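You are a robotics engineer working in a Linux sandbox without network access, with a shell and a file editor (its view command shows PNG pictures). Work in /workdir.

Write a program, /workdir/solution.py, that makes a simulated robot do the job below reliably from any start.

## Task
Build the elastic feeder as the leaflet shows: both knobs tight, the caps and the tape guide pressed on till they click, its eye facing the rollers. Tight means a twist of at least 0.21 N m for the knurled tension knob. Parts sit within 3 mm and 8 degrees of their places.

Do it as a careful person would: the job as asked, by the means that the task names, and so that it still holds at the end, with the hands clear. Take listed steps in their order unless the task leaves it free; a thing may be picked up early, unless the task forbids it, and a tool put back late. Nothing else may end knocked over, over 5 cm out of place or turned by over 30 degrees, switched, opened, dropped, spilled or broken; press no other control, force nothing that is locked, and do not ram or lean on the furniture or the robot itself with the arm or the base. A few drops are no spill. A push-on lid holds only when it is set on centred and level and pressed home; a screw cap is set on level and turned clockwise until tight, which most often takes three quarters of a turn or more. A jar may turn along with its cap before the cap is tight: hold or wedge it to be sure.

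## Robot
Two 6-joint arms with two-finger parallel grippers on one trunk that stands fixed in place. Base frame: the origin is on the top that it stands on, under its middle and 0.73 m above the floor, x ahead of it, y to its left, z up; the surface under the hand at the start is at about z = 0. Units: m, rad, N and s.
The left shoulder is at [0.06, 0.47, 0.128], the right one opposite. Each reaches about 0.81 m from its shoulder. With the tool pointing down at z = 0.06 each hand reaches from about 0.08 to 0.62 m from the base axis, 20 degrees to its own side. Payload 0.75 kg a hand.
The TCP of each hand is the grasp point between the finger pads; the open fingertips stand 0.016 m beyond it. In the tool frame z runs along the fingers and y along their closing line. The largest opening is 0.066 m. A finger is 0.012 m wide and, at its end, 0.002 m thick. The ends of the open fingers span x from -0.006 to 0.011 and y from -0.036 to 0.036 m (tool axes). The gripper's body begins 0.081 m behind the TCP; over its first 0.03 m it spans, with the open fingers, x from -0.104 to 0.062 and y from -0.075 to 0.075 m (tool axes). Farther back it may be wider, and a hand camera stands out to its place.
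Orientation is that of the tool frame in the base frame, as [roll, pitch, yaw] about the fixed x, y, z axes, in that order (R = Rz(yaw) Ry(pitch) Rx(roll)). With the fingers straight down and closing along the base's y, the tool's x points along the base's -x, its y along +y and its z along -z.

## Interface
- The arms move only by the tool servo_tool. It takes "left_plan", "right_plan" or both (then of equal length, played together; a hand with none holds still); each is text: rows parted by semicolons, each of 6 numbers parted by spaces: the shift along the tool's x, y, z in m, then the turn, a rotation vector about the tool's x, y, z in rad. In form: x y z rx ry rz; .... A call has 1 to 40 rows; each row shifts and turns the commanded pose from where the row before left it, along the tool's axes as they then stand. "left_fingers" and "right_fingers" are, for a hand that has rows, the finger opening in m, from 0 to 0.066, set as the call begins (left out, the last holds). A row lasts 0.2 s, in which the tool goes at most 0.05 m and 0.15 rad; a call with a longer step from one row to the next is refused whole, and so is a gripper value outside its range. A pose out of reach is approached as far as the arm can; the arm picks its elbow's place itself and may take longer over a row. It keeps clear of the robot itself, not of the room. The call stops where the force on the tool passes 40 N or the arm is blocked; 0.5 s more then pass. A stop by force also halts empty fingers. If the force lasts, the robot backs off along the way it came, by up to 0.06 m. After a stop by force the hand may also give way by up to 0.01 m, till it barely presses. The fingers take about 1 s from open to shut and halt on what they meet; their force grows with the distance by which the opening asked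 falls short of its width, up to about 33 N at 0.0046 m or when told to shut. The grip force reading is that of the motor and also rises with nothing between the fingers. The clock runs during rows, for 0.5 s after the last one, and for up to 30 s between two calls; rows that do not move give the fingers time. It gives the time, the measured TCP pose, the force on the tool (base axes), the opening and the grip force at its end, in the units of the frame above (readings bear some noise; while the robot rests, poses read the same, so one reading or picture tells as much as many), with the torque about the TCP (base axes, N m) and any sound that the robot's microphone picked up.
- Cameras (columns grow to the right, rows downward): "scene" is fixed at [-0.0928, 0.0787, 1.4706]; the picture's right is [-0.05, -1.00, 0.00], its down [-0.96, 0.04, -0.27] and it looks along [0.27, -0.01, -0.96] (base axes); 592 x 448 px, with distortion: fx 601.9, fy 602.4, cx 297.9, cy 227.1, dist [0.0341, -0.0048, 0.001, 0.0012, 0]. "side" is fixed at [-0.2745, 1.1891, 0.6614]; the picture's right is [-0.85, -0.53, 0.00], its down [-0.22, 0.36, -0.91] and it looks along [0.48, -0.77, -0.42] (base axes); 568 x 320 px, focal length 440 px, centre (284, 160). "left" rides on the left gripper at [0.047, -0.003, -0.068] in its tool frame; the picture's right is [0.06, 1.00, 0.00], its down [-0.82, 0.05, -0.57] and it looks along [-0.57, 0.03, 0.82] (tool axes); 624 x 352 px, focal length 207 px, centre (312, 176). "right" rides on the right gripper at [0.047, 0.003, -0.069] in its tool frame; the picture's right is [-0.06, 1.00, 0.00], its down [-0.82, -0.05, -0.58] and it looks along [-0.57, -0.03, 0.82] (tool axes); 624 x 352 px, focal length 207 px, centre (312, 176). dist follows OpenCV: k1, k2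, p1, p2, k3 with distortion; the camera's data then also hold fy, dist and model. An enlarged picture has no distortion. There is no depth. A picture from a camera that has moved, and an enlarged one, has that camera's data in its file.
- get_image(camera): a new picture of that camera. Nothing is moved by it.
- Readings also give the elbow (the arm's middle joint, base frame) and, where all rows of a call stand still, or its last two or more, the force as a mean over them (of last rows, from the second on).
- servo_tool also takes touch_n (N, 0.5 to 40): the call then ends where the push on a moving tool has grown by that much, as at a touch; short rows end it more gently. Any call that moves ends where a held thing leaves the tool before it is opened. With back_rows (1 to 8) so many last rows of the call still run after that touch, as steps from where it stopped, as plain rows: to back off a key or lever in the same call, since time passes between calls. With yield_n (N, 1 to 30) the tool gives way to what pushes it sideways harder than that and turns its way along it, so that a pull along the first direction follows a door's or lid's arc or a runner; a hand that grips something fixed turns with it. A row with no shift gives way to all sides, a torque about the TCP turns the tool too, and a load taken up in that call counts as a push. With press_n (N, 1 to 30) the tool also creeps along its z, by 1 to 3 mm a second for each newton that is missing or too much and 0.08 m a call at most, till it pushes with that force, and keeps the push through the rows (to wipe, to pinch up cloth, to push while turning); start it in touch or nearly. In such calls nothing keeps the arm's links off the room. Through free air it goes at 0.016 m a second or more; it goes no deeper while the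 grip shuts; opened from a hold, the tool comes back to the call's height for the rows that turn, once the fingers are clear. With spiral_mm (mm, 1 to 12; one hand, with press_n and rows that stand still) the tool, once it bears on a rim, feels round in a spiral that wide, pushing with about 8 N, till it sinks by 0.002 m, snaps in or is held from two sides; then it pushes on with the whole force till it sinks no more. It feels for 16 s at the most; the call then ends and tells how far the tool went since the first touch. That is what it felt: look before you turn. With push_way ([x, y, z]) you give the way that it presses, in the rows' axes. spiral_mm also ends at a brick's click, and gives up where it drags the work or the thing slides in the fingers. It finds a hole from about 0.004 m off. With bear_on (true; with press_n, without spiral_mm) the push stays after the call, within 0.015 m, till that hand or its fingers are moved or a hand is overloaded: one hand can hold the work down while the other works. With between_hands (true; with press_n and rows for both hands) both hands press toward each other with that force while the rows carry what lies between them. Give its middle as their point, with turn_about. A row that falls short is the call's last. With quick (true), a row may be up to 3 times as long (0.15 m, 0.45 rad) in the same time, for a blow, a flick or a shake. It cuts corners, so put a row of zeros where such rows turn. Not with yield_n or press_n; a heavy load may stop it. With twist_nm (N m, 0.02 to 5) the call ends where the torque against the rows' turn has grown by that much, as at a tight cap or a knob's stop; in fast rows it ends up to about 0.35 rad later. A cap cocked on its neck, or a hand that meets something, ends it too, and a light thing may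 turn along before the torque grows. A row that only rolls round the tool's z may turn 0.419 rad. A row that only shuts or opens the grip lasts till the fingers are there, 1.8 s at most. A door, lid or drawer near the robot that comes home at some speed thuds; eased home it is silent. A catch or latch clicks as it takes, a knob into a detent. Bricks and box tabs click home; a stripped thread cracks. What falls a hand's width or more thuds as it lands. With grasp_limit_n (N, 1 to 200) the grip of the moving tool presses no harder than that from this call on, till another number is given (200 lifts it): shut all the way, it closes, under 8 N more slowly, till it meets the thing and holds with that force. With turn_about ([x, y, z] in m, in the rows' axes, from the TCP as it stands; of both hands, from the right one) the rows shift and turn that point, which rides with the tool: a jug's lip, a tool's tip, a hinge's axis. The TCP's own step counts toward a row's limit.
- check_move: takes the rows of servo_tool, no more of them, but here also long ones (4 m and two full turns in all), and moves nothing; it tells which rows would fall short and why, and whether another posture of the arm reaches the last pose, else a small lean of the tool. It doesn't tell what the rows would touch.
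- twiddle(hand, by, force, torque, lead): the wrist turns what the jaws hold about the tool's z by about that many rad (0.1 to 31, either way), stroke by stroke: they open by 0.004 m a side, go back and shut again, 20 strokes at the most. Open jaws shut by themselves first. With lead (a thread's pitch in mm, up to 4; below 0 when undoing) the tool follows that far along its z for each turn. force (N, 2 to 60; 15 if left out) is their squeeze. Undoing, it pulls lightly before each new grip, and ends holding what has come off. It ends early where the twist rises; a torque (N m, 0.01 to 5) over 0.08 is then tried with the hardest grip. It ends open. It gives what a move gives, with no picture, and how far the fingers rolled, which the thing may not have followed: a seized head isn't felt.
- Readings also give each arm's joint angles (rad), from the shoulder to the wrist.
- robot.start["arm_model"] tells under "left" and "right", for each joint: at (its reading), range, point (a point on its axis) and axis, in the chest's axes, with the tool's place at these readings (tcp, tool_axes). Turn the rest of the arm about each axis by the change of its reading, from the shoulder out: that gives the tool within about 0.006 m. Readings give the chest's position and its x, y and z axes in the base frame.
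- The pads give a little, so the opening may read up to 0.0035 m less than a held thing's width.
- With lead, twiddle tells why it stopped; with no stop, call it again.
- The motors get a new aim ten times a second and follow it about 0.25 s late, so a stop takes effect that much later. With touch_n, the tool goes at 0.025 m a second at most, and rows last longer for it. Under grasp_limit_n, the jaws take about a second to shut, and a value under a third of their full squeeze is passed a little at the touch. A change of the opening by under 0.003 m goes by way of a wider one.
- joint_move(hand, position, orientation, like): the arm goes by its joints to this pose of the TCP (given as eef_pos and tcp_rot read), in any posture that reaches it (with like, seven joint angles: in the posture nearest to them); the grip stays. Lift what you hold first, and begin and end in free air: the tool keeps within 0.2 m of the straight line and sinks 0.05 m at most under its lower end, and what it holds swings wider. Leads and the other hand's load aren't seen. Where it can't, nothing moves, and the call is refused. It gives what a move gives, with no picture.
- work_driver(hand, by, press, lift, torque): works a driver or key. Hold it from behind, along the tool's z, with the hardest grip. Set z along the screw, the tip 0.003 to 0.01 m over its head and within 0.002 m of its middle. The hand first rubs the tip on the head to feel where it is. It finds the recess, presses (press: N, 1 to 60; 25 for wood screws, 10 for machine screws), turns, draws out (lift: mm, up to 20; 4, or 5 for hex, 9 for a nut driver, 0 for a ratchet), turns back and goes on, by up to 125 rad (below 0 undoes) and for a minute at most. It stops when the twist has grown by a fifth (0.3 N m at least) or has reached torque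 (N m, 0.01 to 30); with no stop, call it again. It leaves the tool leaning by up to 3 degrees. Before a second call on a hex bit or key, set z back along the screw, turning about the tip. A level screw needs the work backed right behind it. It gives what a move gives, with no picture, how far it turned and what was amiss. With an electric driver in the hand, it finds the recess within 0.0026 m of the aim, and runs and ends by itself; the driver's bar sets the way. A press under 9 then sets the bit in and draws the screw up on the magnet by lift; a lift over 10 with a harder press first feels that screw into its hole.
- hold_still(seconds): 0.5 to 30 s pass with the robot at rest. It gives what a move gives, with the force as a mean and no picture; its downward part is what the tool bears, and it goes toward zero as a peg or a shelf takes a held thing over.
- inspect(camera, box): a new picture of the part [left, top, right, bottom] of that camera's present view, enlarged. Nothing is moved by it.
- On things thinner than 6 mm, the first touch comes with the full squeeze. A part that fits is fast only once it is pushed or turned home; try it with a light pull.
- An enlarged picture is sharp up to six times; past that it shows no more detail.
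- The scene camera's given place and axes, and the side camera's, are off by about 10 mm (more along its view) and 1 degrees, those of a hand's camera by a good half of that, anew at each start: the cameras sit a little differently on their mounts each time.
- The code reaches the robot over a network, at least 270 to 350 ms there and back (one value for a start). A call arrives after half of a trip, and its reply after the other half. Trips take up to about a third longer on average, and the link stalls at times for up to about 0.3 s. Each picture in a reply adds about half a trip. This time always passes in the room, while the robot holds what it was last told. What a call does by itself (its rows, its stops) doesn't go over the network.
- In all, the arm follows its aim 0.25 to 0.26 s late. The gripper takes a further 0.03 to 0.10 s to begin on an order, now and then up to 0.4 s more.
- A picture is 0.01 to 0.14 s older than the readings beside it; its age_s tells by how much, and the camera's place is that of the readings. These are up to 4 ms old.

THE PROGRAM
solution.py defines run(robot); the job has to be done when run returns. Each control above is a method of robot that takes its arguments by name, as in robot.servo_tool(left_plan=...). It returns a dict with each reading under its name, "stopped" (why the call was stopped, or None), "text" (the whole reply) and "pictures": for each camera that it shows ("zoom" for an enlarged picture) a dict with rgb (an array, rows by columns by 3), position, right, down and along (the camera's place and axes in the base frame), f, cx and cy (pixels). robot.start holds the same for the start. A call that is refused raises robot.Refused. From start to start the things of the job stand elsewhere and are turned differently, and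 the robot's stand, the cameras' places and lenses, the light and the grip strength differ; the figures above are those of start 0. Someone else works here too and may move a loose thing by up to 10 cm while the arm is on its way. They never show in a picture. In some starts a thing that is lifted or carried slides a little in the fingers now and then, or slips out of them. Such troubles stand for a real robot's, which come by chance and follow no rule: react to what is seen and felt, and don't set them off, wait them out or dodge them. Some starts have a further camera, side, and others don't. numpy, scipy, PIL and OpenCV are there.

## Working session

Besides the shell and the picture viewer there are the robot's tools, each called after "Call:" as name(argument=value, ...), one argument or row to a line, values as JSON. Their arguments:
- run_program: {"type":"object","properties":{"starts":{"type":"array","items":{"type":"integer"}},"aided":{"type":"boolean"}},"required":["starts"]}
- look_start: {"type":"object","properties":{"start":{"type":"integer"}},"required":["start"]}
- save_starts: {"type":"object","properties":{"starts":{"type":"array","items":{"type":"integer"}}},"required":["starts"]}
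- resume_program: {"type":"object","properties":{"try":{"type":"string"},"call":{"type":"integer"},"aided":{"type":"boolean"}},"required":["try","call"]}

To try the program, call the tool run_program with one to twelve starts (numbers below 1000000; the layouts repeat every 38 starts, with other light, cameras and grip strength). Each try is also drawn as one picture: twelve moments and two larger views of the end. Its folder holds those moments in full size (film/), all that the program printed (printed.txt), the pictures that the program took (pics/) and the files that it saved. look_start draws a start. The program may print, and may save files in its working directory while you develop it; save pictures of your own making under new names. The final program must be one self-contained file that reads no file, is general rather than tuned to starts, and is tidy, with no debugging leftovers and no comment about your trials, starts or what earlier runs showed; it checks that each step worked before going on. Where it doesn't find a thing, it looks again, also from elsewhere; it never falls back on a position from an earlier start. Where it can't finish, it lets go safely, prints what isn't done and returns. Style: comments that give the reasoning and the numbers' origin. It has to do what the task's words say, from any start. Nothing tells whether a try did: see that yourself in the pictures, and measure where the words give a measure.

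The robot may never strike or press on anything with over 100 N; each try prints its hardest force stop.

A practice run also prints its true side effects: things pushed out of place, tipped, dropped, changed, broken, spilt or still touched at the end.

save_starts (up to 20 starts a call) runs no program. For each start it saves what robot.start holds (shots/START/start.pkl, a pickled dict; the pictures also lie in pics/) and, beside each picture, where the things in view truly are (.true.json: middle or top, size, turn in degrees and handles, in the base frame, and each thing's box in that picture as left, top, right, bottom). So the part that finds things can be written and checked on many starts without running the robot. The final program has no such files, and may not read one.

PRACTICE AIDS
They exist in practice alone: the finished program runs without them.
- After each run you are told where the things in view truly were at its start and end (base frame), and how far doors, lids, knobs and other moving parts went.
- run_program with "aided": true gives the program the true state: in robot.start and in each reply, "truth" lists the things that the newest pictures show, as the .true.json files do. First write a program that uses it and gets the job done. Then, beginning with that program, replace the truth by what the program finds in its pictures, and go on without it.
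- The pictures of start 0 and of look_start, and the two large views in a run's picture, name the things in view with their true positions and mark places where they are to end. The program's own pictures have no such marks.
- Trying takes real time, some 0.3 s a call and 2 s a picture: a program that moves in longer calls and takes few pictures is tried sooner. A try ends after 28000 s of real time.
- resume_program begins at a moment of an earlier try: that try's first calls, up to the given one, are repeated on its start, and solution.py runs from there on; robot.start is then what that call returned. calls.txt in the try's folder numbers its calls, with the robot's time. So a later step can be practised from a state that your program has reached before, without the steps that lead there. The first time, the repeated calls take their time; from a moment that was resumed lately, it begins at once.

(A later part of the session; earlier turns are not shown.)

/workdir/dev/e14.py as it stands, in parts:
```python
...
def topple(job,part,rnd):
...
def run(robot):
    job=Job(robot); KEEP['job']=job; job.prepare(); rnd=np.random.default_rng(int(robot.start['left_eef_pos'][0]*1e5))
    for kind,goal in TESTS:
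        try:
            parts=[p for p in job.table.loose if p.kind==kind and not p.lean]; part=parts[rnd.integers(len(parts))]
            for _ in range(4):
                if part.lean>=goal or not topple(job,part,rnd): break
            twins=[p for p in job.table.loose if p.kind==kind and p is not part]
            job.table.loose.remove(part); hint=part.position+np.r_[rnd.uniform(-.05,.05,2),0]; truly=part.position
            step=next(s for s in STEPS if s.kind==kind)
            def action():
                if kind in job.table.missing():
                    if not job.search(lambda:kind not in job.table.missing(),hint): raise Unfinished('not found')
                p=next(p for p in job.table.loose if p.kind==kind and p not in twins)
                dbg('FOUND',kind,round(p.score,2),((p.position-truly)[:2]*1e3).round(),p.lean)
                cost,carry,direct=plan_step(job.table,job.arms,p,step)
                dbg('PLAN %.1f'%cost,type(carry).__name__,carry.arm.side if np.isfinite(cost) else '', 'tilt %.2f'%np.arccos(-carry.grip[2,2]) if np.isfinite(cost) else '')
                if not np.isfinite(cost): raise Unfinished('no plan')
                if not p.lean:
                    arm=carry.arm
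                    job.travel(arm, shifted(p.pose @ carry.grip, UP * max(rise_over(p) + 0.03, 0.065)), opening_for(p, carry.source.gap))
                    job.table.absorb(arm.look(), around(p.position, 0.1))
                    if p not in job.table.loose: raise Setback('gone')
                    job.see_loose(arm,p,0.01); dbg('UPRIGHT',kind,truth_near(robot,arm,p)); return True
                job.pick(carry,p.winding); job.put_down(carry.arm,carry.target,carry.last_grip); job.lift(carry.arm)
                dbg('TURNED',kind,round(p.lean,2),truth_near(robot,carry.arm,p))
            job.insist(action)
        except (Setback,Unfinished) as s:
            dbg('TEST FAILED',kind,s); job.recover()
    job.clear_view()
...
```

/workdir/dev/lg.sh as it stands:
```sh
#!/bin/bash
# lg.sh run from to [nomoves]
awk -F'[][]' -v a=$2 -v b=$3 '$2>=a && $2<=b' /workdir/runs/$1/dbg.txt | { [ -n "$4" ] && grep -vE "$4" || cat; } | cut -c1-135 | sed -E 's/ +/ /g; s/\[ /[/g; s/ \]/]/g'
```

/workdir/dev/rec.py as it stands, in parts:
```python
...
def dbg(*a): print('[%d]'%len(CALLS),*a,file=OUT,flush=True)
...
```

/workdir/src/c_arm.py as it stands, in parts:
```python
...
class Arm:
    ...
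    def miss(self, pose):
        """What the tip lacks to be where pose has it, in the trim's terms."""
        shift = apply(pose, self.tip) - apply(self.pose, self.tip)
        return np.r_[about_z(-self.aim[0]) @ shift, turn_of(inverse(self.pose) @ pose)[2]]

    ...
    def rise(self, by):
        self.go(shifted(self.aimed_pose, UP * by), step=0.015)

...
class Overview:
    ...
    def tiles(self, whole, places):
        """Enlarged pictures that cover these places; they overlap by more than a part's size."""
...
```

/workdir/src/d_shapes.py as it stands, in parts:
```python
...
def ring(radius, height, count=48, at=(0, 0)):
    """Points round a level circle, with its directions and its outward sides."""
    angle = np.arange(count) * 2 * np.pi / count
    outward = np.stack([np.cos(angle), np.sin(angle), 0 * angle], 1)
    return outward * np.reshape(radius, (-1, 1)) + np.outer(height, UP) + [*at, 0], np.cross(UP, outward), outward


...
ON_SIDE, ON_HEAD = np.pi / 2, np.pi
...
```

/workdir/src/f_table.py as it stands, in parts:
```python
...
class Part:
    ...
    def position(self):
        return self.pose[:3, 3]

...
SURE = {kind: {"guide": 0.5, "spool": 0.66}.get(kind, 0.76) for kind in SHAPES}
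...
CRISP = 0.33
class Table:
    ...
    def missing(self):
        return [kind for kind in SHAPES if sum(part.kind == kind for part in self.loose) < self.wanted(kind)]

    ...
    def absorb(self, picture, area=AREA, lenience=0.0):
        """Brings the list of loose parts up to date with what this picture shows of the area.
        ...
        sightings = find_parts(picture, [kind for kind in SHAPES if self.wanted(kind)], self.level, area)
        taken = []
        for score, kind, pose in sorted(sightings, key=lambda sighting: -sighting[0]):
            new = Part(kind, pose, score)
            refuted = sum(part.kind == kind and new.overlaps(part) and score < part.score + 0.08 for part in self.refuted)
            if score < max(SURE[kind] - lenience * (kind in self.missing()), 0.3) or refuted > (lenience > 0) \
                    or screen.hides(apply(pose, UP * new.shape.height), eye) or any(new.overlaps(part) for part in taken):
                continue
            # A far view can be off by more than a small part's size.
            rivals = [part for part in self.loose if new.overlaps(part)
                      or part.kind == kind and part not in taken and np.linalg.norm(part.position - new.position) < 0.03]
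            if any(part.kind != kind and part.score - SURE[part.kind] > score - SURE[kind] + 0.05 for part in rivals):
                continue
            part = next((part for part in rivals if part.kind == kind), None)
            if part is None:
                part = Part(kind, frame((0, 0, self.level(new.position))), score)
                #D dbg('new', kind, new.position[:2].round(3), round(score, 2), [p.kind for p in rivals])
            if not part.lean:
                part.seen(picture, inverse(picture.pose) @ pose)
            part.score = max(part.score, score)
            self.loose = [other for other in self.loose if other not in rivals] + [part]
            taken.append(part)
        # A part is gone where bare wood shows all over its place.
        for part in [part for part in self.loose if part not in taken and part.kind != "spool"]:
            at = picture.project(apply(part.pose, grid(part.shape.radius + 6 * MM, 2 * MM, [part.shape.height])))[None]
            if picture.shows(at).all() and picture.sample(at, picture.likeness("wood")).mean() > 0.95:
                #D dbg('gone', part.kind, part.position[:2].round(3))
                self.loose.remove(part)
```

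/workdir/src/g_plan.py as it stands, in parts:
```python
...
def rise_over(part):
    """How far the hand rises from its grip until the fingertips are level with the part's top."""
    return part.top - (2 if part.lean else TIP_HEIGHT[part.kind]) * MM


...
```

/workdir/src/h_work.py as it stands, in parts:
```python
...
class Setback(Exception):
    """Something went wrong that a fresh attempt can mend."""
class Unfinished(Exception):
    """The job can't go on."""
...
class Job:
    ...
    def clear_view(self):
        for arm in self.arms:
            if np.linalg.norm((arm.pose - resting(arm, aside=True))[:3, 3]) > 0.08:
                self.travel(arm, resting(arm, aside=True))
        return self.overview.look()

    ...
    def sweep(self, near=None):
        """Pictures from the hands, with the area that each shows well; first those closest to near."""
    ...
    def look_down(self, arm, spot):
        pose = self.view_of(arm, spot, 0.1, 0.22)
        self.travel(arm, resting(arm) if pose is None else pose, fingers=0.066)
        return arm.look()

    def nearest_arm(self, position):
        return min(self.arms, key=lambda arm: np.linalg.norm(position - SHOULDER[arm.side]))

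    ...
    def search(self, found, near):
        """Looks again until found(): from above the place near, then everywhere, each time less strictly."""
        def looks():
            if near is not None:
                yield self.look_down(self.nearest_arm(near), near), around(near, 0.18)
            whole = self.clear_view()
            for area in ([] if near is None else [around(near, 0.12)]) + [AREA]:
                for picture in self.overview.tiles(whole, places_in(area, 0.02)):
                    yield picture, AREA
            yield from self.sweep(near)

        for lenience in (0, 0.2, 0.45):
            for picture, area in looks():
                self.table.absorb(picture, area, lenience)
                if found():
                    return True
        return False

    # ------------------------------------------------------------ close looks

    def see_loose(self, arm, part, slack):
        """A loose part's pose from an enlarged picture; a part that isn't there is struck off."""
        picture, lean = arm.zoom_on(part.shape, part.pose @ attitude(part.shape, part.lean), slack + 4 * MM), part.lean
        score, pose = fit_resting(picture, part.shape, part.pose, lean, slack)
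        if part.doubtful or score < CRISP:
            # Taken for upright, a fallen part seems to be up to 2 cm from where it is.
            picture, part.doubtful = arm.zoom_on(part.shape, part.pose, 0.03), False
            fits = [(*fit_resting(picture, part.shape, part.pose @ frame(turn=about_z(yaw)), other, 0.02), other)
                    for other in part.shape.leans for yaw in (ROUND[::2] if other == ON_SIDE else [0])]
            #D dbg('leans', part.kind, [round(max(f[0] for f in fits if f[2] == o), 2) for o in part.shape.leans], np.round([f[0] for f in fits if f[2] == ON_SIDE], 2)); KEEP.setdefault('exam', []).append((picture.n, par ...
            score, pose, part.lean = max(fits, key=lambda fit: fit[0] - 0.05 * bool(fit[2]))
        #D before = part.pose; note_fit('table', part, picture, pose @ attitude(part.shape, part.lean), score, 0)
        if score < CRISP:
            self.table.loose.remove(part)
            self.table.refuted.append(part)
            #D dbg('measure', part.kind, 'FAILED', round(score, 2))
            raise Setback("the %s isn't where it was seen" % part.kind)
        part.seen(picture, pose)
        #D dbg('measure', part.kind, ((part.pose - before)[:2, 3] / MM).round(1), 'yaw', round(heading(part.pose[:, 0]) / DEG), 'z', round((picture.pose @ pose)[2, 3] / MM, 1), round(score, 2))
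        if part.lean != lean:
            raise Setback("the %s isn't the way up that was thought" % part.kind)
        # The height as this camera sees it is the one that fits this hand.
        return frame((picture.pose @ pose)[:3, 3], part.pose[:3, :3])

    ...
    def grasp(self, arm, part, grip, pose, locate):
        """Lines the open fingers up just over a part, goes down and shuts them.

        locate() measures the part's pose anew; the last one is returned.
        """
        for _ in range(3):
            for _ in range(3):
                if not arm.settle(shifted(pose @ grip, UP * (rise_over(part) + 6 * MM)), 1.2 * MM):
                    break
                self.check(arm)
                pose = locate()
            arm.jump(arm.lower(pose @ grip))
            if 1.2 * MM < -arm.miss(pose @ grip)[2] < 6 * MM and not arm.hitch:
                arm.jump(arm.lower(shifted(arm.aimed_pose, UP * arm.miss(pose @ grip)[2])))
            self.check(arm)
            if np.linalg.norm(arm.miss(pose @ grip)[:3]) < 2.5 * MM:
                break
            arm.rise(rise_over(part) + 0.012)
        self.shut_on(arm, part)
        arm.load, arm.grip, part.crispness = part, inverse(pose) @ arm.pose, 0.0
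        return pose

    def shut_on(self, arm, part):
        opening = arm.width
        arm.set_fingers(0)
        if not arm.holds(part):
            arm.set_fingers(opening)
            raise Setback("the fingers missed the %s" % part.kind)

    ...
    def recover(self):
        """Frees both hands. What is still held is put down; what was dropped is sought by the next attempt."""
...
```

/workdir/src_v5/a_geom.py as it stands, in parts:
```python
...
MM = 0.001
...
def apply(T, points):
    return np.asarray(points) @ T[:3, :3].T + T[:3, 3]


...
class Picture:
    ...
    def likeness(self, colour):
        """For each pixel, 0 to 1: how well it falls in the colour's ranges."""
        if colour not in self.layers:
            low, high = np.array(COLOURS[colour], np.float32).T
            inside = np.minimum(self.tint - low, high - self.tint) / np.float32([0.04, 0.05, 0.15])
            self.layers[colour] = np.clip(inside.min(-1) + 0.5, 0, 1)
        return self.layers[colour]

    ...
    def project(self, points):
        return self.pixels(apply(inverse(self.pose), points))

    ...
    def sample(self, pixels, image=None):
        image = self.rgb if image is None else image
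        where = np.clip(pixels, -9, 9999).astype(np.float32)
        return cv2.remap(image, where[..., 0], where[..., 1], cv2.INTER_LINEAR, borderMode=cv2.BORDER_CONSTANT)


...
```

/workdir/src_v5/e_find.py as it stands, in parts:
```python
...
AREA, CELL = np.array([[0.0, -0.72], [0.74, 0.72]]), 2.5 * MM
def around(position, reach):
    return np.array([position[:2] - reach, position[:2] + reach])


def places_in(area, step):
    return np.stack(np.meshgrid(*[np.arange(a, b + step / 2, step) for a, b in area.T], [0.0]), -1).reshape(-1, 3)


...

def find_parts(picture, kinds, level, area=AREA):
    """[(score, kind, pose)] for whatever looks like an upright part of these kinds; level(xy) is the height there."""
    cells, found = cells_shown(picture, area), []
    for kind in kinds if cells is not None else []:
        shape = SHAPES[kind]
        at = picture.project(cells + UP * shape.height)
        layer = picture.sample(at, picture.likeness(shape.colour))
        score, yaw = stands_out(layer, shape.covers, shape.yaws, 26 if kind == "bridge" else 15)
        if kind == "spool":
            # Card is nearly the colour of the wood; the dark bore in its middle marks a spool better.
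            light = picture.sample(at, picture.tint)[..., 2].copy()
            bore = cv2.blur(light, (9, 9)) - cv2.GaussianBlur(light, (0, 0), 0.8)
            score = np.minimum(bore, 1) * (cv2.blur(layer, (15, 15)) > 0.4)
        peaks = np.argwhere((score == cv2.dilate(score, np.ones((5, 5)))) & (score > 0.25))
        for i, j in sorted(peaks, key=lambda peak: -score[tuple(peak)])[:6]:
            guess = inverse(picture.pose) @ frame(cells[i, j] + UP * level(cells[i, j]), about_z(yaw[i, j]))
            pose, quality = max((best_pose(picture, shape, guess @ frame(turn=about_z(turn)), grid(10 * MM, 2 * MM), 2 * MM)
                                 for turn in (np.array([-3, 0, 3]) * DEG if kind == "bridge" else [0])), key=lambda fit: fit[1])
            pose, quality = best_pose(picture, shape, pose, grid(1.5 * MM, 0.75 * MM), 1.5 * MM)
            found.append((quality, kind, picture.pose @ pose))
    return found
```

```bash
cd /workdir && cat > dev/sub.py <<'EOF'
def sub(path, old, new):
    s=open(path).read(); assert s.count(old)==1, (path, old, s.count(old)); open(path,'w').write(s.replace(old,new))
EOF
python - <<'EOF'
exec(open('dev/sub.py').read())
f='src/h_work.py'
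sub(f,'''        def looks():
            if near is not None:
                yield self.look_down(self.nearest_arm(near), near), around(near, 0.18)
            whole = self.clear_view()
            for area in ([] if near is None else [around(near, 0.12)]) + [AREA]:
                for picture in self.overview.tiles(whole, places_in(area, 0.02)):
                    yield picture, AREA
            yield from self.sweep(near)

        for lenience in (0, 0.2, 0.45):
            for picture, area in looks():
                self.table.absorb(picture, area, lenience)
                if found():
                    return True
        return False
''','''        def looks():
            if near is not None:
                # What is dropped bounces up to 0.11 m away.
                picture = self.look_down(self.nearest_arm(near), near)
                yield from ((picture, around(near, 0.18), 0), (picture, around(near, 0.12), 0.45))
            for lenience in (0, 0.2, 0.45):
                whole = self.clear_view()
                for area in ([] if near is None else [around(near, 0.12)]) + [AREA]:
                    for picture in self.overview.tiles(whole, places_in(area, 0.02)):
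                        yield picture, AREA, lenience
                yield from ((*look, lenience) for look in self.sweep(near))

        for look in looks():
            self.table.absorb(*look)
            if found():
                return
''')
sub(f,'''            score, pose, part.lean = max(fits, key=lambda fit: fit[0] - 0.05 * bool(fit[2]))
''','''            # Upright and upside down differ by 0.1 at least, and it is the lesser harm to turn a part over in vain.
            score, pose, part.lean = max(fits, key=lambda fit: fit[0] + 0.04 * (fit[2] == ON_HEAD))
''')
sub(f,'''        if score < CRISP:
            self.table.loose.remove(part)''','''        # Of so many ways to lie, one fits anything a little.
        if score < CRISP + 0.12 * bool(part.lean):
            self.table.loose.remove(part)''')
f='src/f_table.py'
sub(f,'''            # A far view can be off by more than a small part's size.
''','''            if score < SURE[kind] and not on_top(picture, pose, new.shape.radius + 0.015):
                continue
            # A far view can be off by more than a small part's size.
''')
sub(f,'''        for part in [part for part in self.loose if part not in taken and part.kind != "spool"]:
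''','''        within = [part for part in self.loose if (abs(part.position[:2] - area.mean(0)) < (area[1] - area[0]) / 2).all()]
        for part in [part for part in within if part not in taken and part.kind != "spool"]:
''')
sub('src/e_find.py','''def find_parts(''','''def on_top(picture, pose, radius):
    """Whether a circle round this place shows mostly wood or the base, unlike one beyond the table's edge."""
    at = picture.project(apply(pose, ring(radius, 0)[0]))[None]
    return sum(picture.sample(at, picture.likeness(colour)).mean() for colour in ("wood", "green")) > 0.55


def find_parts(''')
f='dev/e14.py'
sub(f,'''                if part.lean>=goal or not topple(job,part,rnd): break
''','''                try:
                    if part.lean>=goal or not topple(job,part,rnd): break
                except Setback as s:
                    dbg('topple setback',s); job.recover()
''')
sub(f,'''                    if not job.search(lambda:kind not in job.table.missing(),hint): raise Unfinished('not found')
''','''                    job.search(lambda:kind not in job.table.missing(),hint)
                    if kind in job.table.missing(): raise Unfinished('not found')
''')
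s=open(f).read(); s=s[:s.index('TESTS=')]+"TESTS=[('knob',ON_HEAD),('guide',ON_SIDE),('knob',ON_SIDE)]\n"; open(f,'w').write(s)
EOF
python dev/undef.py | head -1; python dev/build.py dev/e14.py
```

```text
undefined set()
2298 lines
```

Call:
run_program(
  starts=[7,12],
  aided=true,
)

```text
start 7: the program ran to its end; ended at 629 s after 325 calls; force stops 0; side effects: none; picture: runs/026_start7/film.png
truly, at the start (base frame, m): feeder base middle [0.234, 0.006, 0.052], turned -116.0 degrees; brake pad middle [0.425, 0.018, 0.004], turned 176.0 degrees; spool plate middle [0.545, 0.283, 0.005], turned 1.0 degrees; black elastic spool middle [0.398, 0.241, 0.026], turned -60.0 degrees; spool collar middle [0.407, 0.165, 0.006], turned 57.0 degrees; brake pad middle [0.405, 0.11, 0.004], turned -101.0 degrees; spool plate middle [0.367, 0.429, 0.005], turned -52.0 degrees; white elastic spool middle [0.246, 0.38, 0.026], turned -70.0 degrees; spool collar middle [0.426, 0.339, 0.006], turned 89.0 degrees; small roller middle [0.526, -0.38, 0.015], turned -158.0 degrees; large roller middle [0.435, -0.038, 0.015], turned -80.0 degrees; small roller middle [0.428, -0.421, 0.015], turned 5.0 degrees; roller bridge middle [0.397, -0.186, 0.005], turned -81.0 degrees; knurled tension knob middle [0.445, -0.36, 0.008], turned 15.0 degrees; knurled tension knob middle [0.396, -0.247, 0.008], turned 86.0 degrees; pin cap middle [0.19, -0.317, 0.009], turned 86.0 degrees
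truly, at the end (base frame, m): feeder base middle [0.234, 0.006, 0.052], turned -116.0 degrees; brake pad middle [0.425, 0.018, 0.004], turned 176.0 degrees; spool plate middle [0.545, 0.283, 0.005], turned 1.0 degrees; black elastic spool middle [0.398, 0.241, 0.026], turned -60.0 degrees; spool collar middle [0.407, 0.165, 0.006], turned 57.0 degrees; brake pad middle [0.405, 0.11, 0.004], turned -101.0 degrees; spool plate middle [0.367, 0.429, 0.005], turned -52.0 degrees; white elastic spool middle [0.246, 0.38, 0.026], turned -70.0 degrees; spool collar middle [0.426, 0.339, 0.006], turned 89.0 degrees; small roller middle [0.526, -0.38, 0.015], turned -158.0 degrees; large roller middle [0.435, -0.038, 0.015], turned -80.0 degrees; small roller middle [0.428, -0.421, 0.015], turned 5.0 degrees; roller bridge middle [0.397, -0.186, 0.005], turned -81.0 degrees; knurled tension knob middle [0.445, -0.36, 0.008], turned 15.0 degrees; knurled tension knob middle [0.294, -0.247, 0.008], turned -5.0 degrees; pin cap middle [0.19, -0.317, 0.009], turned 86.0 degrees

start 12: the program ran to its end; ended at 694 s after 368 calls; force stops 0; side effects: none; picture: runs/026_start12/film.png
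truly, at the start (base frame, m): feeder base middle [0.283, 0.075, 0.052], turned -70.0 degrees; brake pad middle [0.331, 0.315, 0.004], turned -58.0 degrees; spool plate middle [0.41, 0.502, 0.005], turned 136.0 degrees; black elastic spool middle [0.285, 0.519, 0.026], turned 11.0 degrees; spool collar middle [0.486, 0.334, 0.006], turned -98.0 degrees; brake pad middle [0.2, 0.354, 0.004], turned -34.0 degrees; spool plate middle [0.447, 0.203, 0.005], turned -105.0 degrees; white elastic spool middle [0.614, 0.33, 0.026], turned -155.0 degrees; spool collar middle [0.369, 0.404, 0.006], turned -163.0 degrees; small roller middle [0.342, -0.136, 0.015], turned 143.0 degrees; large roller middle [0.439, 0.007, 0.015], turned 56.0 degrees; roller bridge middle [0.446, -0.417, 0.005], turned 74.0 degrees; knurled tension knob middle [0.546, -0.309, 0.008], turned 32.0 degrees; knurled tension knob middle [0.488, -0.243, 0.008], turned -145.0 degrees; pin cap middle [0.151, -0.361, 0.009], turned 178.0 degrees; pin cap middle [0.317, -0.232, 0.009], turned 76.0 degrees
truly, at the end (base frame, m): feeder base middle [0.283, 0.075, 0.052], turned -70.0 degrees; brake pad middle [0.331, 0.315, 0.004], turned -58.0 degrees; spool plate middle [0.41, 0.502, 0.005], turned 136.0 degrees; black elastic spool middle [0.285, 0.519, 0.026], turned 11.0 degrees; spool collar middle [0.486, 0.334, 0.006], turned -98.0 degrees; brake pad middle [0.2, 0.354, 0.004], turned -34.0 degrees; spool plate middle [0.447, 0.203, 0.005], turned -105.0 degrees; white elastic spool middle [0.614, 0.33, 0.026], turned -155.0 degrees; spool collar middle [0.369, 0.404, 0.006], turned -163.0 degrees; small roller middle [0.342, -0.136, 0.015], turned 143.0 degrees; large roller middle [0.439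, 0.007, 0.015], turned 56.0 degrees; small roller middle [0.198, -0.155, 0.015], turned -40.0 degrees; roller bridge middle [0.446, -0.417, 0.005], turned 74.0 degrees; knurled tension knob middle [0.546, -0.309, 0.008], turned 32.0 degrees; knurled tension knob middle [0.41, -0.492, 0.008], turned 166.0 degrees; pin cap middle [0.151, -0.361, 0.009], turned 178.0 degrees
```

```bash
cd /workdir; for k in 7 12; do grep -vE '\]   \. | base | load |measure .* yaw|base_in|new ' runs/026_start$k/dbg.txt | sed -E 's/ +/ /g; s/(leans [a-z ]+\[[^]]*\]).*/\1/' | cut -c1-170; done
```

```text
[50] leaflet [ 0.49 -0.05]
[85] missing []
[85] TOPPLE knob 0 cost 0.2 right
[107] TOPPLED knob 1.57 ('knurled tension knob', 'tilt', 90, 'z', 0.015, 'off', array([ 3., 24.]))
[107] TOPPLE knob 1.5707963267948966 cost 10.1 right
[112] leans knob [0.3, 0.56, 0.33]
[136] TOPPLED knob 1.57 ('knurled tension knob', 'tilt', 90, 'z', 0.015, 'off', array([ 3., -4.]))
[136] TOPPLE knob 1.5707963267948966 cost 10.1 right
[141] leans knob [0.32, 0.63, 0.3]
[162] TOPPLED knob 1.57 ('knurled tension knob', 'tilt', 90, 'z', 0.015, 'off', array([-2., 14.]))
[162] TOPPLE knob 1.5707963267948966 cost 10.1 right
[167] leans knob [0.33, 0.61, 0.33]
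[188] TOPPLED knob 1.57 ('knurled tension knob', 'tilt', 90, 'z', 0.015, 'off', array([2., 2.]))
[191] FOUND knob 0.56 [5. 3.] 0
[191] PLAN 4.0 Carry right tilt 0.24
[196] leans knob [0.4, 0.65, 0.33]
[196] SETBACK the knob isn't the way up that was thought
[197] FOUND knob 0.56 [-1. 1.] 1.5707963267948966
[197] PLAN 10.2 Righting right tilt 0.70
[225] TURNED knob 0 ('knurled tension knob', 'tilt', 0, 'z', 0.008, 'off', array([3., 1.]))
[225] FOUND knob 0.56 [-32. 98.] 0
[225] PLAN 4.0 Carry right tilt 0.24
[230] leans knob [0.7, 0.4, 0.33]
[231] UPRIGHT knob ('knurled tension knob', 'tilt', 0, 'z', 0.008, 'off', array([3., 2.]))
[231] TOPPLE guide 0 cost 1.4 right
[235] topple setback things lie otherwise than planned
[236] TOPPLE guide 0 cost inf left
[239] FOUND guide 0.64 [-10. 1.] 0
[239] PLAN 4.8 Carry right tilt 0.52
[244] leans guide [0.59, 0.46]
[245] UPRIGHT guide []
[245] TOPPLE knob 0 cost 0.3 right
[278] TOPPLED knob 1.57 ('knurled tension knob', 'tilt', 90, 'z', 0.015, 'off', array([4., 2.]))
[281] FOUND knob 0.59 [6. 2.] 0
[281] PLAN 4.0 Carry right tilt 0.24
[286] leans knob [0.37, 0.6, 0.3]
[286] SETBACK the knob isn't the way up that was thought
[287] FOUND knob 0.59 [ 1. -0.] 1.5707963267948966
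[287] PLAN 10.3 Righting right tilt 0.70
[312] TURNED knob 0 ('knurled tension knob', 'tilt', 0, 'z', 0.008, 'off', array([4., 3.]))
[312] FOUND knob 0.59 [39. 42.] 0
[312] PLAN 4.0 Carry right tilt 0.24
[317] leans knob [0.71, 0.39, 0.33]
[318] UPRIGHT knob ('knurled tension knob', 'tilt', 0, 'z', 0.008, 'off', array([4., 3.]))
[325] real 441 cpu 80
[49] leaflet [0.52 0.04]
[58] missing []
[58] TOPPLE knob 0 cost 0.3 right
[79] topple setback the fingers missed the knob
[80] TOPPLE knob 0 cost 0.3 right
[111] TOPPLED knob 1.57 ('knurled tension knob', 'tilt', 90, 'z', 0.015, 'off', array([13., 0.]))
[111] TOPPLE knob 1.5707963267948966 cost 0.3 right
[116] leans knob [0.39, 0.64, 0.37]
[140] TOPPLED knob 3.14 ('knurled tension knob', 'tilt', 180, 'z', 0.008, 'off', array([10., 1.]))
[143] FOUND knob 0.81 [-4. 3.] 0
[143] PLAN 4.5 Carry right tilt 0.00
[148] leans knob [0.55, 0.36, 0.61]
[148] SETBACK the knob isn't the way up that was thought
[149] FOUND knob 0.83 [-1. 2.] 3.141592653589793
[149] PLAN 10.3 Righting right tilt 0.70
[177] TURNED knob 1.57 ('knurled tension knob', 'tilt', 90, 'z', 0.015, 'off', array([11., -1.]))
[177] FOUND knob 0.86 [-55. 309.] 1.5707963267948966
[177] PLAN 10.3 Righting right tilt 0.70
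[182] leans knob [0.25, 0.62, 0.29]
[203] TURNED knob 0 ('knurled tension knob', 'tilt', 0, 'z', 0.008, 'off', array([ 9., -0.]))
[203] FOUND knob 0.86 [-82. 276.] 0
[203] PLAN 4.5 Carry right tilt 0.00
[208] leans knob [0.64, 0.43, 0.37]
[209] UPRIGHT knob ('knurled tension knob', 'tilt', 0, 'z', 0.008, 'off', array([7., 2.]))
[209] TOPPLE guide 0 cost 0.4 right
[213] topple setback things lie otherwise than planned
[214] TOPPLE guide 0 cost 0.4 right
[245] TOPPLED guide 1.57 []
[248] FOUND guide 0.65 [-3. 0.] 0
[248] PLAN 2.1 Carry right tilt 0.00
[253] leans guide [0.4, 0.63]
[253] SETBACK the guide isn't the way up that was thought
[254] FOUND guide 0.67 [4. 2.] 1.5707963267948966
[254] PLAN 10.3 Righting right tilt 0.70
[285] TURNED guide 0 []
[285] FOUND guide 0.72 [-194. 82.] 0
[285] PLAN 2.1 Carry right tilt 0.00
[290] leans guide [0.55, 0.42]
[291] UPRIGHT guide []
[291] TOPPLE knob 0 cost 0.4 right
[324] TOPPLED knob 1.57 ('knurled tension knob', 'tilt', 90, 'z', 0.015, 'off', array([12., -1.]))
[327] FOUND knob 0.54 [10. -2.] 0
[327] PLAN 4.5 Carry right tilt 0.00
[332] leans knob [0.27, 0.65, 0.24]
[332] SETBACK the knob isn't the way up that was thought
[333] FOUND knob 0.54 [ 3. -2.] 1.5707963267948966
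[333] PLAN 10.3 Righting right tilt 0.70
[359] TURNED knob 0 ('knurled tension knob', 'tilt', 0, 'z', 0.008, 'off', array([10., -2.]))
[359] FOUND knob 0.54 [ 120. -161.] 0
[359] PLAN 4.5 Carry right tilt 0.00
[364] leans knob [0.63, 0.35, 0.32]
[365] UPRIGHT knob ('knurled tension knob', 'tilt', 0, 'z', 0.008, 'off', array([11., -0.]))
[368] real 493 cpu 78
```

```bash
cd /workdir/dev && ./lg.sh 026_start12 59 92
```

```text
[59] . r 39 [481. -256. 92.] err [-0.4 0.8 -3.9] F [-1. 0. -2.] w 46.1 t [0. 0. -3. 0.] 
[60] . r 0 [479. -251. 83.] err [1. -0.3 -0.8] F [1. 0. 2.] w 46.1 t [0. 0. -3. 0.] 
[62] measure knob [-0.1 0.3] yaw 0 z 0.2 0.62
[63] . r 0 [483. -254. 49.] err [1. 0.3 -0.1] F [0. -0. 1.] w 46.1 t [0. 0. -3. 6.] 
[64] . r 0 [481. -249. 36.] err [1.7 -0.1 -0.9] F [1. 1. 2.] w 46.1 t [0. 0. -3. 6.] 
[65] measure knob [0.5 1.3] yaw 0 z 0.3 0.61
[66] . r 0 [482. -247. 21.] err [1.8 0.2 2.5] F [-1. -3. 7.] w 46.2 t [0. 0. -2. 6.] 
[67] . r 0 [482. -247. 21.] err [1.9 -0. 4.8] F [-3. -5. 9.] w 46.4 t [0. 0. -2. 6.] 
[68] . r 2 [479. -248. 34.] err [-0.4 -0.5 -6.] F [0. -0. -3.] w 46.3 t [0. 0. -2. 6.] 
[69] . r 0 [481. -247. 21.] err [1.6 0.3 2.2] F [-1. -3. 6.] w 45.7 t [0. 0. -2. 6.] 
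[70] . r 0 [482. -247. 21.] err [2. 0.4 4.4] F [-2. -4. 8.] w 45.7 t [0. 0. -2. 6.] 
[71] . r 2 [478. -247. 35.] err [-1.4 0.1 -5.4] F [-1. -1. -3.] w 45.7 t [0. 0. -2. 6.] 
[72] . r 0 [482. -252. 43.] err [-0.9 0.3 -5.5] F [-0. 0. -1.] w 45.7 t [0. 0. -2. 6.] 
[73] . r 0 [482. -248. 37.] err [1.7 -0.1 0.4] F [2. -0. 2.] w 45.7 t [0. 0. -2. 6.] 
[74] measure knob [0.1 -0.1] yaw 0 z 0.5 0.61
[75] . r 0 [481. -247. 21.] err [1.6 0.2 2.2] F [-0. -2. 5.] w 45.9 t [0. 0. -2. 6.] 
[76] . r 0 [482. -247. 21.] err [2.1 0.2 4.3] F [-3. -3. 9.] w 46.3 t [0. 0. -2. 6.] 
[77] . r 2 [478. -248. 35.] err [-1.6 -0.1 -5.8] F [-1. 1. -2.] w 46.4 t [0. 0. -2. 6.] 
[78] . r 5 [479. -247. 37.] err [-1.3 0.3 -3.8] F [-0. 0. -2.] w 0.0 t [0. 0. -2. 6.] 
[79] . r 5 [479. -247. 38.] err [-0.8 0.5 -2.7] F [-0. -0. -2.] w 46.2 t [0. 0. -2. 6.] 
[79] topple setback the fingers missed the knob
[80] . r 9 [480. -248. 165.] err [0.2 -0.6 -5.1] F [0. -1. -1.] w 46.2 t [0. 0. -2. 6.] 
[80] TOPPLE knob 0 cost 0.3 right
[81] . r 7 [482. -254. 95.] err [-0.7 -1.6 -0.8] F [-1. 1. -1.] w 46.2 t [0. 0. -2. 6.] 
[82] . r 0 [481. -248. 84.] err [1. -0.1 0.1] F [1. 1. 1.] w 46.2 t [0. 0. -2. 6.] 
[84] measure knob [0.4 0.5] yaw 0 z 0.3 0.65
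[85] . r 0 [474. -253. 49.] err [1.5 -0.2 -0.2] F [1. -0. 1.] w 46.2 t [1. -0. -2. 7.] 
[86] . r 0 [472. -247. 37.] err [2.3 -0.4 -0.] F [1. 0. 1.] w 46.2 t [1. -0. -2. 7.] 
[87] measure knob [0.4 1.5] yaw 0 z 0.3 0.62
[88] . r 0 [472. -252. 43.] err [-1.3 -1. -5.9] F [-0. 0. -2.] w 46.2 t [0. -0. -2. 4.] 
[89] . r 0 [471. -246. 37.] err [1.2 -0.2 -0.] F [1. 0. 2.] w 46.2 t [0. -0. -2. 4.] 
[90] measure knob [0.4 -0.2] yaw 0 z 0.5 0.6
[91] . r 0 [471. -245. 21.] err [0.6 1.1 1.8] F [-1. -2. 4.] w 46.5 t [0. -0. -2. 4.] 
[92] . r 0 [471. -245. 21.] err [0.8 1. 3.5] F [-4. -3. 10.] w 46.7 t [0. -0. -2. 4.] 
```

```bash
cd /workdir && python - <<'EOF'
exec(open('dev/sub.py').read())
f='src/h_work.py'
sub(f,'''            if np.linalg.norm(arm.miss(pose @ grip)[:3]) < 2.5 * MM:
                break
            arm.rise(rise_over(part) + 0.012)
        self.shut_on(arm, part)
''','''            # A little too high, the fingertips may be on the table; on a part they would be 6 mm too high at least.
            outward, sideways, up, _ = arm.miss(pose @ grip)
            if np.hypot(outward, sideways) < 2.5 * MM and abs(up) < 3.5 * MM:
                break
            arm.rise(rise_over(part) + 0.012)
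        else:
            raise Setback("the fingers don't get down round the %s" % part.kind)
        self.shut_on(arm, part)
''')
sub(f,"fit[0] + 0.04 * (fit[2] == ON_HEAD)","fit[0] + 0.05 * (fit[2] == ON_HEAD)")
sub(f,"# Upright and upside down differ by 0.1 at least, and it is the lesser harm to turn a part over in vain.","# It is the lesser harm to turn an upright part over in vain.")
EOF
python dev/undef.py | head -1; python dev/build.py; rm -rf src_v6; cp -r src src_v6
```

```text
undefined set()
2243 lines
```

Call:
run_program(
  starts=[10,12,13,14,16,19],
)

```text
start 10: the program ran to its end; ended at 1718 s after 909 calls; force stops 0; side effects: none; picture: runs/027_start10/film.png
truly, at the start (base frame, m): feeder base middle [0.247, 0.038, 0.052], turned 87.0 degrees; brake pad middle [0.247, 0.334, 0.004], turned -122.0 degrees; spool plate middle [0.403, 0.213, 0.005], turned 12.0 degrees; black elastic spool middle [0.097, 0.196, 0.026], turned 139.0 degrees; spool collar middle [0.408, 0.461, 0.006], turned -15.0 degrees; brake pad middle [0.361, 0.009, 0.004], turned 72.0 degrees; spool plate middle [0.39, 0.089, 0.005], turned 120.0 degrees; white elastic spool middle [0.102, 0.313, 0.026], turned 55.0 degrees; spool collar middle [0.406, 0.306, 0.006], turned 128.0 degrees; small roller middle [0.371, -0.218, 0.015], turned 62.0 degrees; large roller middle [0.14, -0.153, 0.015], turned -15.0 degrees; small roller middle [0.438, -0.015, 0.015], turned 127.0 degrees; roller bridge middle [0.243, -0.369, 0.005], turned 135.0 degrees; knurled tension knob middle [0.447, -0.211, 0.008], turned -18.0 degrees; knurled tension knob middle [0.388, -0.289, 0.008], turned 161.0 degrees; pin cap middle [0.518, -0.25, 0.009], turned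 -139.0 degrees
truly, at the end (base frame, m): feeder base middle [0.247, 0.038, 0.052], turned 87.0 degrees; brake pad middle [0.235, 0.02, 0.017], turned -155.0 degrees; spool plate middle [0.235, 0.02, 0.025], turned -21.0 degrees; black elastic spool middle [0.23, -0.059, 0.056], turned 146.0 degrees; spool collar middle [0.23, -0.058, 0.088], turned -89.0 degrees; brake pad middle [0.229, -0.059, 0.017], turned 81.0 degrees; spool plate middle [0.23, -0.059, 0.025], turned 107.0 degrees; white elastic spool middle [0.234, 0.022, 0.056], turned 11.0 degrees; spool collar middle [0.235, 0.02, 0.088], turned 92.0 degrees; small roller middle [0.209, 0.105, 0.028], turned 48.0 degrees; large roller middle [0.251, 0.103, 0.028], turned 30.0 degrees; small roller middle [0.293, 0.1, 0.028], turned -156.0 degrees; roller bridge middle [0.251, 0.103, 0.048], turned -93.0 degrees; knurled tension knob middle [0.234, 0.021, 0.101], turned 2.0 degrees; knurled tension knob middle [0.23, -0.059, 0.101], turned 174.0 degrees; pin cap middle [0.209, 0.105, 0.061], turned -91.0 degrees
The feeder is built.

start 12: the program ran to its end; ended at 1544 s after 840 calls; force stops 0; side effects: none; picture: runs/027_start12/film.png
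truly, at the start (base frame, m): feeder base middle [0.283, 0.075, 0.052], turned -70.0 degrees; brake pad middle [0.331, 0.315, 0.004], turned -58.0 degrees; spool plate middle [0.41, 0.502, 0.005], turned 136.0 degrees; black elastic spool middle [0.285, 0.519, 0.026], turned 11.0 degrees; spool collar middle [0.486, 0.334, 0.006], turned -98.0 degrees; brake pad middle [0.2, 0.354, 0.004], turned -34.0 degrees; spool plate middle [0.447, 0.203, 0.005], turned -105.0 degrees; white elastic spool middle [0.614, 0.33, 0.026], turned -155.0 degrees; spool collar middle [0.369, 0.404, 0.006], turned -163.0 degrees; small roller middle [0.342, -0.136, 0.015], turned 143.0 degrees; large roller middle [0.439, 0.007, 0.015], turned 56.0 degrees; roller bridge middle [0.446, -0.417, 0.005], turned 74.0 degrees; knurled tension knob middle [0.546, -0.309, 0.008], turned 32.0 degrees; knurled tension knob middle [0.488, -0.243, 0.008], turned -145.0 degrees; pin cap middle [0.151, -0.361, 0.009], turned 178.0 degrees; pin cap middle [0.317, -0.232, 0.009], turned 76.0 degrees
truly, at the end (base frame, m): feeder base middle [0.283, 0.075, 0.052], turned -70.0 degrees; spool plate middle [0.289, 0.096, 0.025], turned 96.0 degrees; black elastic spool middle [0.261, 0.172, 0.056], turned -59.0 degrees; spool collar middle [0.289, 0.096, 0.088], turned -147.0 degrees; spool plate middle [0.261, 0.172, 0.025], turned -126.0 degrees; white elastic spool middle [0.288, 0.097, 0.056], turned 65.0 degrees; small roller middle [0.265, 0.001, 0.028], turned 163.0 degrees; large roller middle [0.305, 0.014, 0.028], turned -15.0 degrees; small roller middle [0.344, 0.03, 0.028], turned -60.0 degrees; roller bridge middle [0.305, 0.015, 0.048], turned 110.0 degrees; knurled tension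 knob middle [0.288, 0.096, 0.101], turned 79.0 degrees; knurled tension knob middle [0.261, 0.172, 0.101], turned -60.0 degrees; pin cap middle [0.344, 0.029, 0.061], turned -72.0 degrees; pin cap middle [0.265, 0.001, 0.061], turned 105.0 degrees; tape guide middle [0.324, -0.037, 0.035], turned -69.0 degrees
The feeder is built.

start 13: the program ran to its end; ended at 1498 s after 854 calls; force stops 0; side effects: none; picture: runs/027_start13/film.png
truly, at the start (base frame, m): feeder base middle [0.281, -0.073, 0.052], turned -87.0 degrees; brake pad middle [0.21, 0.172, 0.004], turned 176.0 degrees; spool plate middle [0.4, 0.157, 0.005], turned 179.0 degrees; black elastic spool middle [0.221, 0.342, 0.026], turned 60.0 degrees; spool collar middle [0.33, 0.143, 0.006], turned 15.0 degrees; brake pad middle [0.451, 0.075, 0.004], turned 61.0 degrees; spool plate middle [0.573, 0.34, 0.005], turned -134.0 degrees; white elastic spool middle [0.394, 0.44, 0.026], turned -161.0 degrees; spool collar middle [0.394, 0.343, 0.006], turned -56.0 degrees; small roller middle [0.219, -0.428, 0.015], turned -32.0 degrees; large roller middle [0.299, -0.43, 0.015], turned -118.0 degrees; small roller middle [0.469, -0.122, 0.015], turned -45.0 degrees; roller bridge middle [0.529, -0.4, 0.005], turned -173.0 degrees; knurled tension knob middle [0.399, -0.031, 0.008], turned 13.0 degrees; knurled tension knob middle [0.366, -0.371, 0.008], turned -74.0 degrees; pin cap middle [0.596, -0.251, 0.009], turned 88.0 degrees
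truly, at the end (base frame, m): feeder base middle [0.281, -0.073, 0.052], turned -87.0 degrees; brake pad middle [0.288, 0.025, 0.017], turned 167.0 degrees; spool plate middle [0.288, 0.025, 0.025], turned 147.0 degrees; black elastic spool middle [0.288, 0.025, 0.056], turned 32.0 degrees; spool collar middle [0.292, -0.055, 0.088], turned -3.0 degrees; brake pad middle [0.292, -0.055, 0.017], turned 51.0 degrees; spool plate middle [0.291, -0.055, 0.025], turned -175.0 degrees; white elastic spool middle [0.291, -0.054, 0.056], turned 141.0 degrees; spool collar middle [0.288, 0.026, 0.088], turned -105.0 degrees; small roller middle [0.326, -0.135, 0.028], turned -19.0 degrees; large roller middle [0.284, -0.137, 0.028], turned -84.0 degrees; small roller middle [0.242, -0.138, 0.028], turned -5.0 degrees; roller bridge middle [0.283, -0.136, 0.048], turned 93.0 degrees; knurled tension knob middle [0.292, -0.054, 0.101], turned -2.0 degrees; knurled tension knob middle [0.288, 0.026, 0.101], turned -54.0 degrees; pin cap middle [0.326, -0.135, 0.061], turned -130.0 degrees
The feeder is built.

start 14: the program ran to its end; ended at 1624 s after 866 calls; force stops 0; side effects: none; picture: runs/027_start14/film.png
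truly, at the start (base frame, m): feeder base middle [0.26, 0.077, 0.052], turned -89.0 degrees; brake pad middle [0.299, 0.485, 0.004], turned -34.0 degrees; spool plate middle [0.39, 0.432, 0.005], turned -139.0 degrees; black elastic spool middle [0.355, 0.299, 0.026], turned -117.0 degrees; spool collar middle [0.416, 0.171, 0.006], turned 84.0 degrees; brake pad middle [0.398, 0.064, 0.004], turned -15.0 degrees; spool plate middle [0.498, 0.363, 0.005], turned -178.0 degrees; white elastic spool middle [0.512, 0.462, 0.026], turned 84.0 degrees; spool collar middle [0.079, 0.277, 0.006], turned -17.0 degrees; small roller middle [0.381, 0.123, 0.015], turned 44.0 degrees; large roller middle [0.4, -0.16, 0.015], turned -59.0 degrees; small roller middle [0.398, -0.072, 0.015], turned -79.0 degrees; roller bridge middle [0.3, -0.217, 0.005], turned -103.0 degrees; knurled tension knob middle [0.3, -0.289, 0.008], turned -115.0 degrees; knurled tension knob middle [0.411, -0.427, 0.008], turned 27.0 degrees; pin cap middle [0.276, -0.34, 0.009], turned -112.0 degrees
truly, at the end (base frame, m): feeder base middle [0.26, 0.077, 0.052], turned -89.0 degrees; brake pad middle [0.272, 0.094, 0.017], turned -93.0 degrees; spool plate middle [0.27, 0.175, 0.025], turned 174.0 degrees; black elastic spool middle [0.27, 0.175, 0.056], turned -146.0 degrees; brake pad middle [0.27, 0.175, 0.017], turned -23.0 degrees; spool plate middle [0.272, 0.094, 0.025], turned 133.0 degrees; white elastic spool middle [0.272, 0.095, 0.056], turned 25.0 degrees; spool collar middle [0.272, 0.096, 0.088], turned 18.0 degrees; small roller middle [0.304, 0.013, 0.028], turned 66.0 degrees; large roller middle [0.262, 0.013, 0.028], turned -58.0 degrees; small roller middle [0.22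, 0.012, 0.028], turned -48.0 degrees; roller bridge middle [0.262, 0.014, 0.048], turned -89.0 degrees; knurled tension knob middle [0.272, 0.095, 0.101], turned -66.0 degrees; knurled tension knob middle [0.27, 0.175, 0.101], turned 103.0 degrees; pin cap middle [0.22, 0.012, 0.061], turned -72.0 degrees; pin cap middle [0.304, 0.014, 0.061], turned 15.0 degrees
The feeder is built.

start 16: the program ran to its end; ended at 1840 s after 1085 calls; force stops 0; side effects: none; picture: runs/027_start16/film.png
truly, at the start (base frame, m): feeder base middle [0.331, 0.074, 0.052], turned 2.0 degrees; brake pad middle [0.448, 0.205, 0.004], turned -134.0 degrees; spool plate middle [0.222, 0.25, 0.005], turned 22.0 degrees; black elastic spool middle [0.335, 0.461, 0.026], turned -27.0 degrees; spool collar middle [0.573, 0.445, 0.006], turned -21.0 degrees; brake pad middle [0.312, 0.23, 0.004], turned -97.0 degrees; spool plate middle [0.221, 0.482, 0.005], turned 7.0 degrees; white elastic spool middle [0.47, 0.51, 0.026], turned 23.0 degrees; spool collar middle [0.371, 0.357, 0.006], turned 144.0 degrees; small roller middle [0.234, -0.152, 0.015], turned 13.0 degrees; large roller middle [0.359, -0.101, 0.015], turned 41.0 degrees; small roller middle [0.373, -0.199, 0.015], turned 82.0 degrees; roller bridge middle [0.501, -0.255, 0.005], turned 98.0 degrees; knurled tension knob middle [0.397, -0.384, 0.008], turned -175.0 degrees; knurled tension knob middle [0.288, -0.165, 0.008], turned 68.0 degrees; pin cap middle [0.561, -0.312, 0.009], turned -28.0 degrees
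truly, at the end (base frame, m): feeder base middle [0.331, 0.074, 0.052], turned 2.0 degrees; brake pad middle [0.312, 0.084, 0.017], turned -30.0 degrees; spool plate middle [0.233, 0.082, 0.025], turned -7.0 degrees; black elastic spool middle [0.233, 0.082, 0.056], turned -100.0 degrees; spool collar middle [0.312, 0.085, 0.088], turned -80.0 degrees; brake pad middle [0.233, 0.082, 0.017], turned -107.0 degrees; spool plate middle [0.312, 0.085, 0.025], turned -51.0 degrees; white elastic spool middle [0.313, 0.085, 0.056], turned -27.0 degrees; spool collar middle [0.232, 0.082, 0.088], turned 95.0 degrees; small roller middle [0.393, 0.118, 0.028], turned 41.0 degrees; large roller middle [0.394, 0.076, 0.028], turned 53.0 degrees; small roller middle [0.396, 0.034, 0.028], turned 104.0 degrees; roller bridge middle [0.394, 0.077, 0.048], turned -178.0 degrees; knurled tension knob middle [0.232, 0.082, 0.101], turned -146.0 degrees; knurled tension knob middle [0.312, 0.085, 0.101], turned 72.0 degrees; pin cap middle [0.396, 0.034, 0.061], turned 6.0 degrees
The feeder is built.

start 19: the program ran to its end; ended at 1653 s after 894 calls; force stops 0; side effects: none; picture: runs/027_start19/film.png
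truly, at the start (base frame, m): feeder base middle [0.208, 0.015, 0.052], turned -96.0 degrees; brake pad middle [0.391, 0.027, 0.004], turned -11.0 degrees; spool plate middle [0.378, 0.131, 0.005], turned -173.0 degrees; black elastic spool middle [0.412, 0.223, 0.026], turned 73.0 degrees; spool collar middle [0.279, 0.371, 0.006], turned -82.0 degrees; brake pad middle [0.451, -0.004, 0.004], turned 62.0 degrees; spool plate middle [0.498, 0.382, 0.005], turned 169.0 degrees; white elastic spool middle [0.639, 0.274, 0.026], turned -8.0 degrees; spool collar middle [0.341, 0.232, 0.006], turned 156.0 degrees; small roller middle [0.381, -0.332, 0.015], turned 136.0 degrees; large roller middle [0.351, -0.083, 0.015], turned -153.0 degrees; small roller middle [0.385, -0.257, 0.015], turned 125.0 degrees; roller bridge middle [0.25, -0.251, 0.005], turned -100.0 degrees; knurled tension knob middle [0.429, -0.205, 0.008], turned -155.0 degrees; knurled tension knob middle [0.399, -0.41, 0.008], turned 40.0 degrees; pin cap middle [0.323, -0.142, 0.009], turned -21.0 degrees
truly, at the end (base frame, m): feeder base middle [0.208, 0.015, 0.052], turned -96.0 degrees; spool plate middle [0.222, 0.032, 0.025], turned 171.0 degrees; black elastic spool middle [0.23, 0.111, 0.056], turned 48.0 degrees; spool collar middle [0.221, 0.032, 0.088], turned -129.0 degrees; brake pad middle [0.222, 0.031, 0.017], turned 47.0 degrees; spool plate middle [0.229, 0.111, 0.025], turned 114.0 degrees; white elastic spool middle [0.222, 0.032, 0.056], turned 136.0 degrees; spool collar middle [0.23, 0.112, 0.088], turned 131.0 degrees; small roller middle [0.244, -0.052, 0.028], turned 140.0 degrees; large roller middle [0.202, -0.048, 0.028], turned -167.0 degrees; small roller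 middle [0.16, -0.044, 0.028], turned 171.0 degrees; roller bridge middle [0.203, -0.048, 0.048], turned -96.0 degrees; knurled tension knob middle [0.23, 0.112, 0.101], turned -152.0 degrees; knurled tension knob middle [0.222, 0.032, 0.101], turned 95.0 degrees; pin cap middle [0.16, -0.044, 0.061], turned 5.0 degrees; pin cap middle [0.244, -0.052, 0.061], turned 102.0 degrees
The feeder is built.
```

```bash
cd /workdir; cat > dev/sum.sh <<'EOF'
#!/bin/bash
for d in /workdir/runs/$1_start*; do echo "--- $d"; grep -E 'SETBACK|REFUSED|UNFIN|BLOCKED|FAILED|Trace|Error|turned.*True|on pin guide|leans' $d/dbg.txt | sed -E 's/ +/ /g; s/(leans [a-z ]+\[[^]]*\]).*/\1/' | cut -c1-140; echo "snaps: $(grep -cE "pressed (cap|guide).*snap" $d/dbg.txt)"; done
EOF
chmod +x dev/sum.sh; dev/sum.sh 027
```

```text
--- /workdir/runs/027_start10
[193] leans bridge [0.9]
[294] SETBACK things lie otherwise than planned
[325] leans guide [0.55, 0.43]
[348] on pin guide [0.2 0.1 0.6] yaw 1.5 0.6
[553] entered spool 0.0 BLOCKED
[767] turned 38.56 True [0.19 0.24 0.31 0.35 0.29 0.25 0.39 0.47]
[899] turned 38.32 True [0.14 0.13 0.14 0.19 0.24 0.27 0.34 0.42 0.51]
snaps: 3
--- /workdir/runs/027_start12
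[273] on pin guide [ 0.1 0. -0.4] yaw 1.5 0.61
[572] leans knob [0.56, 0.37, 0.32]
[683] turned 38.38 True [0.22 0.27 0.28 0.37 0.43]
[720] leans knob [0.63, 0.37, 0.33]
[829] turned 38.52 True [0.21 0.25 0.18 0.15 0.24 0.33 0.36 0.43]
snaps: 3
--- /workdir/runs/027_start13
[59] SETBACK the small roller has gone
[65] leans small roller [0.82, 0.37]
[271] on pin guide [ 0.1 -0.1 0.5] yaw 0.0 0.62
[715] turned 38.37 True [0.31 0.32 0.39 0.41]
[842] turned 38.43 True [0.24 0.25 0.34 0.35 0.42]
snaps: 3
--- /workdir/runs/027_start14
[263] SETBACK no hand can take the guide
[267] SETBACK things lie otherwise than planned
[308] on pin guide [0. 0. 0.2] yaw 0.0 0.66
[612] leans knob [0.63, 0.37, 0.34]
[727] turned 38.37 True [0.28 0.32 0.43 0.46]
[855] turned 38.51 True [0.25 0.33 0.34 0.41]
snaps: 3
--- /workdir/runs/027_start16
[160] entered small roller -0.7 BLOCKED
[198] SETBACK the fingers don't get down round the bridge
[355] entered guide 1.6 BLOCKED
[377] entered guide 2.3 BLOCKED
[391] entered guide 2.2 BLOCKED
[394] SETBACK the guide won't go onto the pin
[414] leans guide [0.57, 0.48]
[446] on pin guide [-0.7 -0. 3.7] yaw -0.0 0.61
[447] SETBACK the guide on the end pin isn't down
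[452] on pin guide [ 0.2 -0.1 1.6] yaw 3.0 0.59
[463] on pin guide [ 0.2 -0.1 1.1] yaw 1.5 0.55
[511] leans pad [0.14, 0.33]
[511] measure pad FAILED 0.33
[511] SETBACK the pad isn't where it was seen
[520] leans pad [0.81, 0.24]
[909] turned 38.32 True [0.14 0.14 0.14 0.2 0.22 0.22 0.33 0.39 0.43]
[947] leans knob [0.71, 0.35, 0.44]
[1074] turned 38.64 True [0.28 0.3 0.39 0.43]
snaps: 4
--- /workdir/runs/027_start19
[282] on pin guide [ 0. -0.1 0.4] yaw 1.5 0.61
[332] leans pad [0.11, 0.3]
[332] measure pad FAILED 0.3
[332] SETBACK the pad isn't where it was seen
[343] leans pad [0.78, 0.25]
[604] leans knob [0.69, 0.39, 0.37]
[726] turned 38.82 True [0.21 0.27 0.31 0.28 0.29 0.32 0.24 0.34 0.26 0.13]
[883] turned 39.22 True [0.21 0.14 0.2 0.24 0.25 0.26 0.23 0.22 0.22 0.28 0.18 0.46]
snaps: 3
```

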